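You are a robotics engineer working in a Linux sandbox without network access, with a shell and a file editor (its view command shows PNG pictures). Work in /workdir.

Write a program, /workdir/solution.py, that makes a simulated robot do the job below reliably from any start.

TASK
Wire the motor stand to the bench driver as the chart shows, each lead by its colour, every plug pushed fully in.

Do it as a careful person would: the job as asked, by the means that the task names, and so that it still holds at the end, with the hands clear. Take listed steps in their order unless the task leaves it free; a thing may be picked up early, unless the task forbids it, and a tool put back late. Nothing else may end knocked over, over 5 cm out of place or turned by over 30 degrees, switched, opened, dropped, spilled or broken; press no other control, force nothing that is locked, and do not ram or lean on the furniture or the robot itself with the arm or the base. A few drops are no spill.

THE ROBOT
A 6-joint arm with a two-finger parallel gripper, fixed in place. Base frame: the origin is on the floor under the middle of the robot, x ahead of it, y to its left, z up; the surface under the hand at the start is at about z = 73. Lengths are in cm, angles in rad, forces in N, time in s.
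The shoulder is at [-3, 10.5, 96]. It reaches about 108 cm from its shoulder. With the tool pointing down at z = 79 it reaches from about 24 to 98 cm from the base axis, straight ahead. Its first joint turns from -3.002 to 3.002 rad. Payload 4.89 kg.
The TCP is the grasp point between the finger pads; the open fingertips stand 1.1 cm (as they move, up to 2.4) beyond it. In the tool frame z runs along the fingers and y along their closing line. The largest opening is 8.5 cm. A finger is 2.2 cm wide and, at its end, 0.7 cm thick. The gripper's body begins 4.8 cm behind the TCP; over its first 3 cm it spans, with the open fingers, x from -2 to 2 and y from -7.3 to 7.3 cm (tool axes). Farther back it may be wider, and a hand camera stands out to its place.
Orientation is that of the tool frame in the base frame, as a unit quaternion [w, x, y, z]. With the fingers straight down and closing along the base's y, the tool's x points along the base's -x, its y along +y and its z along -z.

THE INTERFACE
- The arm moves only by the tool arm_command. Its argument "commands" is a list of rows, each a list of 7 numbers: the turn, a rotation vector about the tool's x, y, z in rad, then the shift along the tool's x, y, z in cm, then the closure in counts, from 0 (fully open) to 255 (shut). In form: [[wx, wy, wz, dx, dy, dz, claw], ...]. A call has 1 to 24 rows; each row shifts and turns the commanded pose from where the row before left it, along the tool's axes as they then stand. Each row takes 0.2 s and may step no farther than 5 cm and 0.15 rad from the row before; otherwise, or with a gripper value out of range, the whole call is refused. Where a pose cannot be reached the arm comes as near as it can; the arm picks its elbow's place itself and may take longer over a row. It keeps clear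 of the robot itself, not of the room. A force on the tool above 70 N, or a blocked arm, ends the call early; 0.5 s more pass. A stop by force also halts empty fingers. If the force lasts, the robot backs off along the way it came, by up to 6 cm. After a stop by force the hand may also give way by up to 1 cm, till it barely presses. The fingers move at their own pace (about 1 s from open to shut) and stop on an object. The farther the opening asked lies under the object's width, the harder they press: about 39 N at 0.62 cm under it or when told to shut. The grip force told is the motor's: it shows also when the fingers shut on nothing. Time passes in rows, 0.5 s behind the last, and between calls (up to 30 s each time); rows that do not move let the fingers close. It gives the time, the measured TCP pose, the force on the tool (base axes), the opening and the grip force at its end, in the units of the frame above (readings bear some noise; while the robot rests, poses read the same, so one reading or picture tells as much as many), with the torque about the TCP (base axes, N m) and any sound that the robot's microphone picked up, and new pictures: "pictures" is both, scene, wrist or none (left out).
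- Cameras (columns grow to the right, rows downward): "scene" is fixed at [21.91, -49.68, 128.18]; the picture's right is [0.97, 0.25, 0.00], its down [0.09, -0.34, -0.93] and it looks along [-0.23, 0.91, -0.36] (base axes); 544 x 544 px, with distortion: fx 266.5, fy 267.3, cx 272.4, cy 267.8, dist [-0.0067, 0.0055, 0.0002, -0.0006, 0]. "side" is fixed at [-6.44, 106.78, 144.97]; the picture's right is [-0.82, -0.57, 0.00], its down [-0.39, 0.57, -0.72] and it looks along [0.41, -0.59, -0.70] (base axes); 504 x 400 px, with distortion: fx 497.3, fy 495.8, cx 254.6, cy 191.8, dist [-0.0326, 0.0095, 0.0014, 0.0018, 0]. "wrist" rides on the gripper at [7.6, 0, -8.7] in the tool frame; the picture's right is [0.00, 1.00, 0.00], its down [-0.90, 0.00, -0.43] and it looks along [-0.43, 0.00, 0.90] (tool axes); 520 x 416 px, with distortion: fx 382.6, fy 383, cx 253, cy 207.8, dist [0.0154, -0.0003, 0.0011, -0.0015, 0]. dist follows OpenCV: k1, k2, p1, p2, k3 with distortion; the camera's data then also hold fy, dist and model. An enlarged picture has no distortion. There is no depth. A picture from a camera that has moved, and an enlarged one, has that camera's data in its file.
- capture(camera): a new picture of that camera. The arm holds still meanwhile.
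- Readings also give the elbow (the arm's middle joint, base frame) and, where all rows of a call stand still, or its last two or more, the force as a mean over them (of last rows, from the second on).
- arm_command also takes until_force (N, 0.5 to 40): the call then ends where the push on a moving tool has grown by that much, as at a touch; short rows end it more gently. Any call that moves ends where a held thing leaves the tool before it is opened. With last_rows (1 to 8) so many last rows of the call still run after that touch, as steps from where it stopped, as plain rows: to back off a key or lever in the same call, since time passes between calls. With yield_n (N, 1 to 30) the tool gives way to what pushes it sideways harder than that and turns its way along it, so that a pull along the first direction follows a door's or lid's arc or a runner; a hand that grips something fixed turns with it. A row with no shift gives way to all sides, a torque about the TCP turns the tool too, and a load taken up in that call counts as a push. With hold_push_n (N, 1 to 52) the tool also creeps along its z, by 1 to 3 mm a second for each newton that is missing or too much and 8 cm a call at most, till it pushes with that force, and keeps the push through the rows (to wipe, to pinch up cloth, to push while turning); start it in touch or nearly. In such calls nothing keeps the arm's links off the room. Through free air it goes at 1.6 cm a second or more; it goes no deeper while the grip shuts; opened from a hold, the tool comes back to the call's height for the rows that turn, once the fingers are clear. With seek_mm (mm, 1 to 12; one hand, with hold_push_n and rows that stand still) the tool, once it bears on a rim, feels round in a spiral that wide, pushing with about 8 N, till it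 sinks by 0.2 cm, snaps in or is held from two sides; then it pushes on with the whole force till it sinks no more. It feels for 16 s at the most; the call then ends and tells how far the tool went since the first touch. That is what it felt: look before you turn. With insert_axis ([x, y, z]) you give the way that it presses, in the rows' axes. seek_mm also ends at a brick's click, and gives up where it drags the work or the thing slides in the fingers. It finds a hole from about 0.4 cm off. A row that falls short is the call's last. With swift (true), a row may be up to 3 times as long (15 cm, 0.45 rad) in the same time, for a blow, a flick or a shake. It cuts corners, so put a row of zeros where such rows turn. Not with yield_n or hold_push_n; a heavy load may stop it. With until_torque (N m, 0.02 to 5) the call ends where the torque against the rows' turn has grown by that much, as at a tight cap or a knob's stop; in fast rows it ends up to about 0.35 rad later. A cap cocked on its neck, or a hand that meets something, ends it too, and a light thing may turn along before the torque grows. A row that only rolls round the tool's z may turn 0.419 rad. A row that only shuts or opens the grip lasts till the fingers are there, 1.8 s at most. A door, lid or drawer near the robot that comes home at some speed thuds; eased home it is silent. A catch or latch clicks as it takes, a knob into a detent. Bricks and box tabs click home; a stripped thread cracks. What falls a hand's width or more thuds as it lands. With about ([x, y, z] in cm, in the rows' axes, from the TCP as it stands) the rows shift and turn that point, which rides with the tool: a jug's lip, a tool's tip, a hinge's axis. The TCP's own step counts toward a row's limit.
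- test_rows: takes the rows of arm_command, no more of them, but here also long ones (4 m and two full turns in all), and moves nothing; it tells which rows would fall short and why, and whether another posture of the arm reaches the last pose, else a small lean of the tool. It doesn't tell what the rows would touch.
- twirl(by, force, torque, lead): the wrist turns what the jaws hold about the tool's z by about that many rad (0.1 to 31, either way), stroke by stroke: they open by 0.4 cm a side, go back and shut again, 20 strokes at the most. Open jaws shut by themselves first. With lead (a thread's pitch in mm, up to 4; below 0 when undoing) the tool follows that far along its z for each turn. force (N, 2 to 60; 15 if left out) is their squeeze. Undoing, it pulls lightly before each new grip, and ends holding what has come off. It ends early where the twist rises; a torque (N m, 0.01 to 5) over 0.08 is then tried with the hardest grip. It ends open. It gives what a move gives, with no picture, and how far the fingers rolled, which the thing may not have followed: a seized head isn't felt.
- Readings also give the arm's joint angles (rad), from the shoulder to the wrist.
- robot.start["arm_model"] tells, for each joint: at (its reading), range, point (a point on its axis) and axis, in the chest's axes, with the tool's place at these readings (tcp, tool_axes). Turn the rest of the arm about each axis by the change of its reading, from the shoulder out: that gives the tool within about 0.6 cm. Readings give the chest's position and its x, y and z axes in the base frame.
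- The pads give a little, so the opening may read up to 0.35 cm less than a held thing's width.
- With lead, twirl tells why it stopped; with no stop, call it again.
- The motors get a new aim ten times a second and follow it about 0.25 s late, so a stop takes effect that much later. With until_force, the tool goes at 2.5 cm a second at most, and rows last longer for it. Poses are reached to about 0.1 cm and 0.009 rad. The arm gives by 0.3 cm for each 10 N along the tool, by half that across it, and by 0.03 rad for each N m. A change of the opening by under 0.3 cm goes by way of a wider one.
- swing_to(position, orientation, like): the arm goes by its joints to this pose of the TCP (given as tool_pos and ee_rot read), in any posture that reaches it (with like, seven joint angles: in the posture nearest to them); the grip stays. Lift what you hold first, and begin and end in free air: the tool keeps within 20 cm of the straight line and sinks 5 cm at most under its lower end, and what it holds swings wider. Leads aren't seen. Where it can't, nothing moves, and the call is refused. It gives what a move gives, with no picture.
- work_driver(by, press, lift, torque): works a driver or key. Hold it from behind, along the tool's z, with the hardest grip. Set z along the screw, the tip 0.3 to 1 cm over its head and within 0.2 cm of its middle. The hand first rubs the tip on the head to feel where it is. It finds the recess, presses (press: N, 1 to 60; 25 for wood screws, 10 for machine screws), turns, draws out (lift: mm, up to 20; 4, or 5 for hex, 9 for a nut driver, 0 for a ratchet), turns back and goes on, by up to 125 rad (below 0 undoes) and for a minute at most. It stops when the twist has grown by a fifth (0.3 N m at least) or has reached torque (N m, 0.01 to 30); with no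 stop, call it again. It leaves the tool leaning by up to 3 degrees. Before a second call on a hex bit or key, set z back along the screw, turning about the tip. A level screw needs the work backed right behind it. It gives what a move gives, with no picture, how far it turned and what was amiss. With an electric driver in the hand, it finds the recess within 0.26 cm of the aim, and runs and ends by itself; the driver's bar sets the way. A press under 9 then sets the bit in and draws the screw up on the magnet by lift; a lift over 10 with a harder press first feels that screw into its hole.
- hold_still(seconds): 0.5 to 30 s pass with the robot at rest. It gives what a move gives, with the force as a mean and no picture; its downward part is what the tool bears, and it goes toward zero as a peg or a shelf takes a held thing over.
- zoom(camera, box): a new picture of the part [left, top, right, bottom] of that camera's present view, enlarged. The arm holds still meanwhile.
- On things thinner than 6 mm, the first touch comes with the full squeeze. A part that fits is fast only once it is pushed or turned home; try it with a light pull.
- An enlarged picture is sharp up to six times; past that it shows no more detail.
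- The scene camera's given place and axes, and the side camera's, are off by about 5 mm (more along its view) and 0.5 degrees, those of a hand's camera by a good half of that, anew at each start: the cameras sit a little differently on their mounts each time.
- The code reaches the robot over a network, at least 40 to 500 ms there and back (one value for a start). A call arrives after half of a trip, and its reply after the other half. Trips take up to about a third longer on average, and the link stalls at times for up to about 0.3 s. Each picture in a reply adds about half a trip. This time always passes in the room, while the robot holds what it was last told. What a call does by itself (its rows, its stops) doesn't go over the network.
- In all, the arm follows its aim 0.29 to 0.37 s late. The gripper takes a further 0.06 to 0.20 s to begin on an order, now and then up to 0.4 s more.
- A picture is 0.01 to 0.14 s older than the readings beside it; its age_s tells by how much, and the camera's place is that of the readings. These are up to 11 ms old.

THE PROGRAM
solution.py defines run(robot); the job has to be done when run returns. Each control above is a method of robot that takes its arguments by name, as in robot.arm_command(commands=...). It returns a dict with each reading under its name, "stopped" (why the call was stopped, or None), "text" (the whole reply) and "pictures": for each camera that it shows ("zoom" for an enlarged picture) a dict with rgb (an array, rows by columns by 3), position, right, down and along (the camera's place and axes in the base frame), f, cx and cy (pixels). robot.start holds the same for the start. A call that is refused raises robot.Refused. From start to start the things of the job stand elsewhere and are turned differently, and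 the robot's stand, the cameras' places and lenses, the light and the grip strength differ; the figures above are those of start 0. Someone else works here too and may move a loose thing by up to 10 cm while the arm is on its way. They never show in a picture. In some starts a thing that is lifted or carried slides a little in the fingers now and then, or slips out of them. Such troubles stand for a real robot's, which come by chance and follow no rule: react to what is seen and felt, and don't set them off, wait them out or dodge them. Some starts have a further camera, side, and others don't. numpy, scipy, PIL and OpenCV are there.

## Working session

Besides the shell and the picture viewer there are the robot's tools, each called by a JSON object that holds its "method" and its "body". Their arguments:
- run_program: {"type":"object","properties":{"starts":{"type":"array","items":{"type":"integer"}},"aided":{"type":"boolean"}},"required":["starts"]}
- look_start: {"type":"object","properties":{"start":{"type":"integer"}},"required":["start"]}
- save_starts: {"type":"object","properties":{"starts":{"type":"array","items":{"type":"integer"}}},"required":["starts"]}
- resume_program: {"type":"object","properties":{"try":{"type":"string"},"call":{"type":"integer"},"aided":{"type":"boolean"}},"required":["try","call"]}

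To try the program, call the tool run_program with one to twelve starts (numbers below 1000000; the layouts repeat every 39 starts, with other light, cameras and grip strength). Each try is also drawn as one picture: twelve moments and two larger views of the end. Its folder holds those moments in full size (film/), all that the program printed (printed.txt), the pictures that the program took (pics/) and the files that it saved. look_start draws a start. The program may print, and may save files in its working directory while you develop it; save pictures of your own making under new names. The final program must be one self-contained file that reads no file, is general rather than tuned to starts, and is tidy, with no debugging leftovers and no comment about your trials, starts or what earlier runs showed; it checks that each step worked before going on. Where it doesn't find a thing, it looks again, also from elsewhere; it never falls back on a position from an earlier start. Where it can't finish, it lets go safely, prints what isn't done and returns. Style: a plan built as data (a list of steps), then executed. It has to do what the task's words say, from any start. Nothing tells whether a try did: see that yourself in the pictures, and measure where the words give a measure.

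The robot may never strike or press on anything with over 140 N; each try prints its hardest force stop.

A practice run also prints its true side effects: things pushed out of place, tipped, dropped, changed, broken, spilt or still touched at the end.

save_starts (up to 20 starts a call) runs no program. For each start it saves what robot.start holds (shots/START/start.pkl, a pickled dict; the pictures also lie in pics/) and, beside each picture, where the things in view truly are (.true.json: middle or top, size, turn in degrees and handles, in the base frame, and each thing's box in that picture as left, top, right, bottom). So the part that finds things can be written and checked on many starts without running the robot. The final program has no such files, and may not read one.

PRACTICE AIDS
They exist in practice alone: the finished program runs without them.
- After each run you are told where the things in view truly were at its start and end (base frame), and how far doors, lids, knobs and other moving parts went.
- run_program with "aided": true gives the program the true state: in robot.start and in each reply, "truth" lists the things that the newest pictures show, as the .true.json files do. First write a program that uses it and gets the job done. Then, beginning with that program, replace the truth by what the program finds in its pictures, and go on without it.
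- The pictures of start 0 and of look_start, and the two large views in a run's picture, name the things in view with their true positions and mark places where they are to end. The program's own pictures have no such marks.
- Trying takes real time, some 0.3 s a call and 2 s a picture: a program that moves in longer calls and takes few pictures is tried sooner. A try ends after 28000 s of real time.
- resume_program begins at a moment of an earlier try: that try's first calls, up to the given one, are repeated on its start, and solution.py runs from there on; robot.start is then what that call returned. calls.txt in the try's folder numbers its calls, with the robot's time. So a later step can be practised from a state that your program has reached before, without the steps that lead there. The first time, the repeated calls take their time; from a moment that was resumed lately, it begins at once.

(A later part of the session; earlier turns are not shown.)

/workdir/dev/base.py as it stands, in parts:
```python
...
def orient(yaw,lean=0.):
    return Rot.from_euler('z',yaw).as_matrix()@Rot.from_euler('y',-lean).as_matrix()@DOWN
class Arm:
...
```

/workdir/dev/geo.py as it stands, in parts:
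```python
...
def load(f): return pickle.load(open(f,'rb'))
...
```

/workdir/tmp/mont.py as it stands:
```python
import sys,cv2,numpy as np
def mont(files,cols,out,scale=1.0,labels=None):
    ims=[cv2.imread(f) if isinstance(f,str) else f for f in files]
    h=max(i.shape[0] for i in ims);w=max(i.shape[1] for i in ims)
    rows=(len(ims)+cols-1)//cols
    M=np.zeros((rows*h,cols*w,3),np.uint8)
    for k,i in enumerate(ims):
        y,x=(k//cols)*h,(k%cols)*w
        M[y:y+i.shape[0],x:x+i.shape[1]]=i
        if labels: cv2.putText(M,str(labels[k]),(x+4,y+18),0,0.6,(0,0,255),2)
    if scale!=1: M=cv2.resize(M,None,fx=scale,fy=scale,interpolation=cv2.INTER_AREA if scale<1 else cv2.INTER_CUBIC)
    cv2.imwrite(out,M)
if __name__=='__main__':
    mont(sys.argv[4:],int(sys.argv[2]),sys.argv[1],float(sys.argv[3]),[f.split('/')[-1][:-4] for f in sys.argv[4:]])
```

```bash
cd /workdir; python3 - <<'EOF'
import pickle,json,glob,numpy as np
np.set_printoptions(precision=1,suppress=True,linewidth=170)
for k in (0,1,2,5):
    s=pickle.load(open(f'shots/{k}/start.pkl','rb'))
    T={}
    for f in glob.glob(f'shots/{k}/pics/*.true.json'):
        J=json.load(open(f)); J=J if isinstance(J,list) else J.get('things',J)
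        for t in J: T[(t['name'],tuple(t.get('centre',t.get('top',[0]))))]=t
    print(k,s['tool_pos'],s['pictures']['scene']['position'],[x for x in T if 'plug' not in x[0] and 'lead' not in x[0]])
P=np.array([pickle.load(open(f'shots/{k}/start.pkl','rb'))['tool_pos'] for k in range(39)]); print(P.min(0),P.max(0))
Q=np.array([pickle.load(open(f'shots/{k}/start.pkl','rb'))['ee_rot'] for k in range(39)]); print(Q.min(0),Q.max(0))
EOF
cd dev; python3 t2.py 2>&1 | cut -c1-150 | grep -v yellow
```

```text
0 [31.83, 39.87, 101.81] [ 21.9 -49.7 128.2] [('dead battery', (37.1, 14.0, 74.4)), ('wiring chart', (63.6, 55.4, 86.3))]
1 [22.8, 36.77, 105.06] [  9.3  69.4 170.7] [('dead battery', (37.1, 14.0, 74.4))]
2 [34.96, 26.94, 101.37] [-17.4 108.3 114. ] [('dead battery', (42.1, 9.0, 74.4)), ('white dome', (47.1, -6.0, 83.6)), ('ball robot', (47.1, -6.0, 79.0))]
5 [1.68, 57.41, 110.29] [  7.8 -20.  106.7] []
[ -5.4   7.9 101.4] [ 64.1  57.8 111.7]
[-0. -0.  1.  0.] [0. 0. 1. 0.]
_start15 [(array([44.394, 66.996, 77.   ]), np.float64(0.0)), (array([44.469, 47.816, 77.   ]), np.float64(0.043))] 4.2
    [ 0.07  -0.221 -0.599 -0.009 -0.007  0.003] [(array([44.562, 66.993, 76.98 ]), np.float64(-0.0)), (array([44.57 , 47.479, 76.972]), np.float64(0.0
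_start22 [(array([54.213, 37.84 , 77.   ]), np.float64(0.0)), (array([54.363, 56.985, 77.   ]), np.float64(0.0))] 1.8
    [-0.129  0.326 -0.628  0.003  0.003 -0.002] [(array([54.622, 57.049, 77.025]), np.float64(-0.001)), (array([54.61 , 37.534, 77.03 ]), np.float64(0
8_start3 [(array([45.153, 52.59 , 77.   ]), np.float64(0.0)), (array([45.153, 72.05 , 77.   ]), np.float64(0.0))] 2.1
    [-0.074 -0.162 -0.405  0.007 -0.001  0.   ] [(array([44.588, 71.992, 76.971]), np.float64(0.0)), (array([44.619, 52.492, 76.944]), np.float64(0.00
_start30 [(array([49.373, 52.68 , 77.   ]), np.float64(0.0)), (array([49.373, 72.35 , 77.   ]), np.float64(0.0))] 1.7
    [ 0.015 -0.022  0.509 -0.004 -0.004  0.001] [(array([49.617, 72.031, 76.999]), np.float64(-0.001)), (array([49.584, 52.533, 77.001]), np.float64(-
_start33 [(array([54.103, 42.608, 77.   ]), np.float64(0.0)), (array([54.103, 61.998, 77.   ]), np.float64(0.044))] 1.8
    [-0.01   0.129  0.207 -0.003  0.     0.004] [(array([54.593, 62.013, 76.879]), np.float64(-0.0)), (array([54.58 , 42.527, 76.891]), np.float64(0.0
_start36 [(array([54.451, 57.493, 77.   ]), np.float64(0.0)), (array([54.451, 77.163, 77.   ]), np.float64(0.0))] 1.5
    [ 0.108  0.09   0.485 -0.004 -0.     0.001] [(array([54.69 , 77.072, 77.153]), np.float64(-0.001)), (array([54.682, 57.565, 77.13 ]), np.float64(-
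8_start5 [(array([44.053, 47.557, 77.   ]), np.float64(0.0)), (array([44.203, 66.877, 77.   ]), np.float64(0.0))] 1.4
    [-0.     0.125 -0.024 -0.004  0.002 -0.001] [(array([44.543, 67.068, 76.926]), np.float64(0.0)), (array([44.53 , 47.562, 76.934]), np.float64(-0.0
8_start6 [(array([49.178, 57.509, 77.   ]), np.float64(-0.044)), (array([49.253, 76.864, 77.   ]), np.float64(0.0))] 1.4
    [-0.001  0.022  0.027 -0.006 -0.001 -0.003] [(array([49.6  , 76.918, 76.952]), np.float64(0.0)), (array([49.615, 57.445, 76.963]), np.float64(0.00
```

```bash
cd /workdir; python3 - <<'EOF'
import pickle,numpy as np
np.set_printoptions(precision=2,suppress=True,linewidth=170)
S=[pickle.load(open(f'shots/{k}/start.pkl','rb')) for k in range(39)]
for key in('chest position','chest axes'):
    P=np.array([s[key] for s in S]); print(key,P.min(0).ravel(),P.max(0).ravel())
P=np.array([s['arm_model']['point'][0] for s in S]); print(P.min(0),P.max(0))
J=np.array([s['joint angles'] for s in S]); print(J.min(0),J.max(0))
print(np.array([s['tool_pos'][:2] for s in S]).round().tolist())
print([round(s['pictures']['wrist']['f']) for s in S],set(s['pictures']['wrist']['rgb'].shape for s in S))
EOF
cat dev/base.py > solution.py; cat >> solution.py <<'EOF'
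def run(robot):
    a=Arm(robot,0)
    def t(p,yaw=0,lean=0):
        R=orient(yaw,np.radians(lean)); w=Rot.from_matrix(a.R.T@R).as_rotvec()
        o=robot.test_rows(commands=[[*map(float,w),*map(float,a.R.T@(np.array(p)-a.p)),0]])
        print(p,yaw,lean,round(np.hypot(p[0]-6,p[1]),1),o['text'][:260].replace('\n',' | '))
        return o
    o=t([50.7,78,79]); print(o.keys())
    t([52.7,79,79]);t([52.7,80.6,79]);t([52.7,80.6,79],0,8);t([52.7,80.6,86],0,8);t([48,85,75.4],1.57);t([48,85,75.4],1.57,10);t([48,90,75.4],1.57,20)
    t([22,15,75.4],-1.57);t([22,22,75.4],-1.57);t([22,22,86],0)
    for box in([100,0,420,260],[200,100,300,400],[0.5,100.2,519,200]):
        p=robot.zoom(camera='wrist',box=box)['pictures']['zoom']; print(box,p['rgb'].shape,p['f'],p['cx'],p['cy'],p['along'],p.keys())
EOF
```

```text
chest position [-0.02 -0.03 95.98] [ 0.02  0.03 96.03]
chest axes [ 1.  0.  0. -0.  1.  0.  0.  0.  1.] [1. 0. 0. 0. 1. 0. 0. 0. 1.]
[6. 0. 0.] [6. 0. 0.]
[-0.1  -0.24  0.    1.44  1.62  1.57 -0.1 ] [1.53 0.24 0.   2.12 1.9  1.57 1.53]
[[32.0, 40.0], [23.0, 37.0], [35.0, 27.0], [52.0, 36.0], [33.0, 43.0], [2.0, 57.0], [10.0, 48.0], [17.0, 48.0], [45.0, 36.0], [27.0, 41.0], [19.0, 51.0], [7.0, 48.0], [50.0, 29.0], [30.0, 50.0], [3.0, 44.0], [50.0, 13.0], [-5.0, 55.0], [6.0, 58.0], [25.0, 51.0], [54.0, 33.0], [43.0, 48.0], [8.0, 56.0], [9.0, 52.0], [39.0, 26.0], [29.0, 36.0], [20.0, 56.0], [-5.0, 49.0], [0.0, 56.0], [45.0, 20.0], [64.0, 8.0], [15.0, 58.0], [45.0, 41.0], [-5.0, 47.0], [-2.0, 50.0], [-2.0, 49.0], [27.0, 55.0], [41.0, 22.0], [42.0, 34.0], [47.0, 31.0]]
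[383, 383, 383, 383, 383, 383, 383, 383, 383, 383, 383, 383, 383, 383, 383, 383, 383, 383, 383, 383, 383, 383, 383, 383, 383, 383, 383, 383, 383, 383, 383, 383, 383, 383, 383, 383, 383, 383, 383] {(416, 520, 3)}
```

{"method": "run_program", "body": {"starts": [36]}}

```text
start 36: the program ran to its end; ended at 2 s after 14 calls; force stops 0; side effects: none; picture: runs/011_start36/film.png
truly, at the start (base frame, cm): green lead middle [48.5, 64.6, 73.5]; green plug middle [49.9, 83.9, 73.6], turned 169.0 degrees; green plug middle [55.6, 47.2, 73.6], turned 129.0 degrees; grey lead middle [49.6, 57.6, 73.5]; grey plug middle [46.2, 76.8, 73.6], turned 174.0 degrees; grey plug middle [57.7, 39.8, 73.6], turned 26.0 degrees; yellow lead middle [51.1, 56.0, 73.3]; yellow plug middle [52.2, 75.5, 73.6], turned -1.0 degrees; yellow plug middle [48.8, 36.5, 73.6], turned -8.0 degrees; blue lead middle [34.0, 68.1, 73.3]; blue plug middle [32.7, 87.9, 73.6], turned -15.0 degrees; blue plug middle [35.2, 48.4, 73.6], turned -124.0 degrees; white dome middle [52.1, 9.0, 83.6], turned -90.0 degrees; dead battery middle [47.1, 24.0, 74.4], turned -82.0 degrees; ball robot middle [52.1, 9.0, 79.0], turned -90.0 degrees; ball robot leaflet middle [74.0, 9.0, 86.3], turned -90.0 degrees
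truly, at the end (base frame, cm): green lead middle [48.5, 64.6, 73.5]; green plug middle [49.9, 83.9, 73.6], turned 169.0 degrees; green plug middle [55.6, 47.2, 73.6], turned 129.0 degrees; grey lead middle [49.6, 57.6, 73.5]; grey plug middle [46.2, 76.8, 73.6], turned 174.0 degrees; grey plug middle [57.7, 39.8, 73.6], turned 26.0 degrees; yellow lead middle [51.1, 56.0, 73.3]; yellow plug middle [52.2, 75.5, 73.6], turned -1.0 degrees; yellow plug middle [48.8, 36.5, 73.6], turned -8.0 degrees; blue lead middle [34.0, 68.1, 73.3]; blue plug middle [32.7, 87.9, 73.6], turned -15.0 degrees; blue plug middle [35.2, 48.4, 73.6], turned -124.0 degrees; white dome middle [52.1, 9.0, 83.6], turned -90.0 degrees; dead battery middle [47.1, 24.0, 74.4], turned -82.0 degrees; ball robot middle [52.1, 9.0, 79.0], turned -90.0 degrees; ball robot leaflet middle [74.0, 9.0, 86.3], turned -90.0 degrees
[50.7, 78, 79] 0 0 89.9 every row is in reach
dict_keys(['stopped', 'text', 'every row is in reach', 'pictures'])
[52.7, 79, 79] 0 0 91.8 every row is in reach
[52.7, 80.6, 79] 0 0 93.2 would fall short: row 1 (row 1: joint 3 at its end (1 is at the shoulder); short by 1.0 cm and 0.0 rad; no clear posture reaches the last pose from here; it does with the tool turned by [0.524, 0.0, 0.0] rad about the base axes)
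[52.7, 80.6, 79] 0 8 93.2 every row is in reach
[52.7, 80.6, 86] 0 8 93.2 every row is in reach
[48, 85, 75.4] 1.57 0 94.8 would fall short: row 1 (row 1: joint 3 at its end (1 is at the shoulder); short by 2.8 cm and 0.052 rad; no clear posture reaches the last pose from here; it does with the tool turned by [0.524, 0.0, 0.0] rad about the base axes)
[48, 85, 75.4] 1.57 10 94.8 every row is in reach
[48, 90, 75.4] 1.57 20 99.3 every row is in reach
[22, 15, 75.4] -1.57 0 21.9 would fall short: row 1 (row 1: the arm would meet the robot's body; short by 7.3 cm and 0.297 rad; another posture of the arm reaches the last pose)
[22, 22, 75.4] -1.57 0 27.2 would fall short: row 1 (row 1: the arm would meet the robot's body; short by 1.0 cm and 0.035 rad; no clear posture reaches the last pose from here; it does with the tool turned by [0.0, 0.262, 0.0] rad about the base axes)
[22, 22, 86] 0 0 27.2 every row is in reach
[100, 0, 420, 260] (417, 520, 3) 616.1 248.3 333.3 [ 0.433  0.001 -0.902] dict_keys(['position', 'right', 'down', 'along', 'f', 'cx', 'cy', 'age_s', 'rgb'])
[200, 100, 300, 400] (417, 520, 3) 534.5 264.0 150.4 [ 0.433  0.001 -0.902] dict_keys(['position', 'right', 'down', 'along', 'f', 'cx', 'cy', 'age_s', 'rgb'])
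[0.5, 100.2, 519, 200] (417, 520, 3) 386.4 252.4 217.3 [ 0.433  0.001 -0.902] dict_keys(['position', 'right', 'down', 'along', 'f', 'cx', 'cy', 'age_s', 'rgb'])
```

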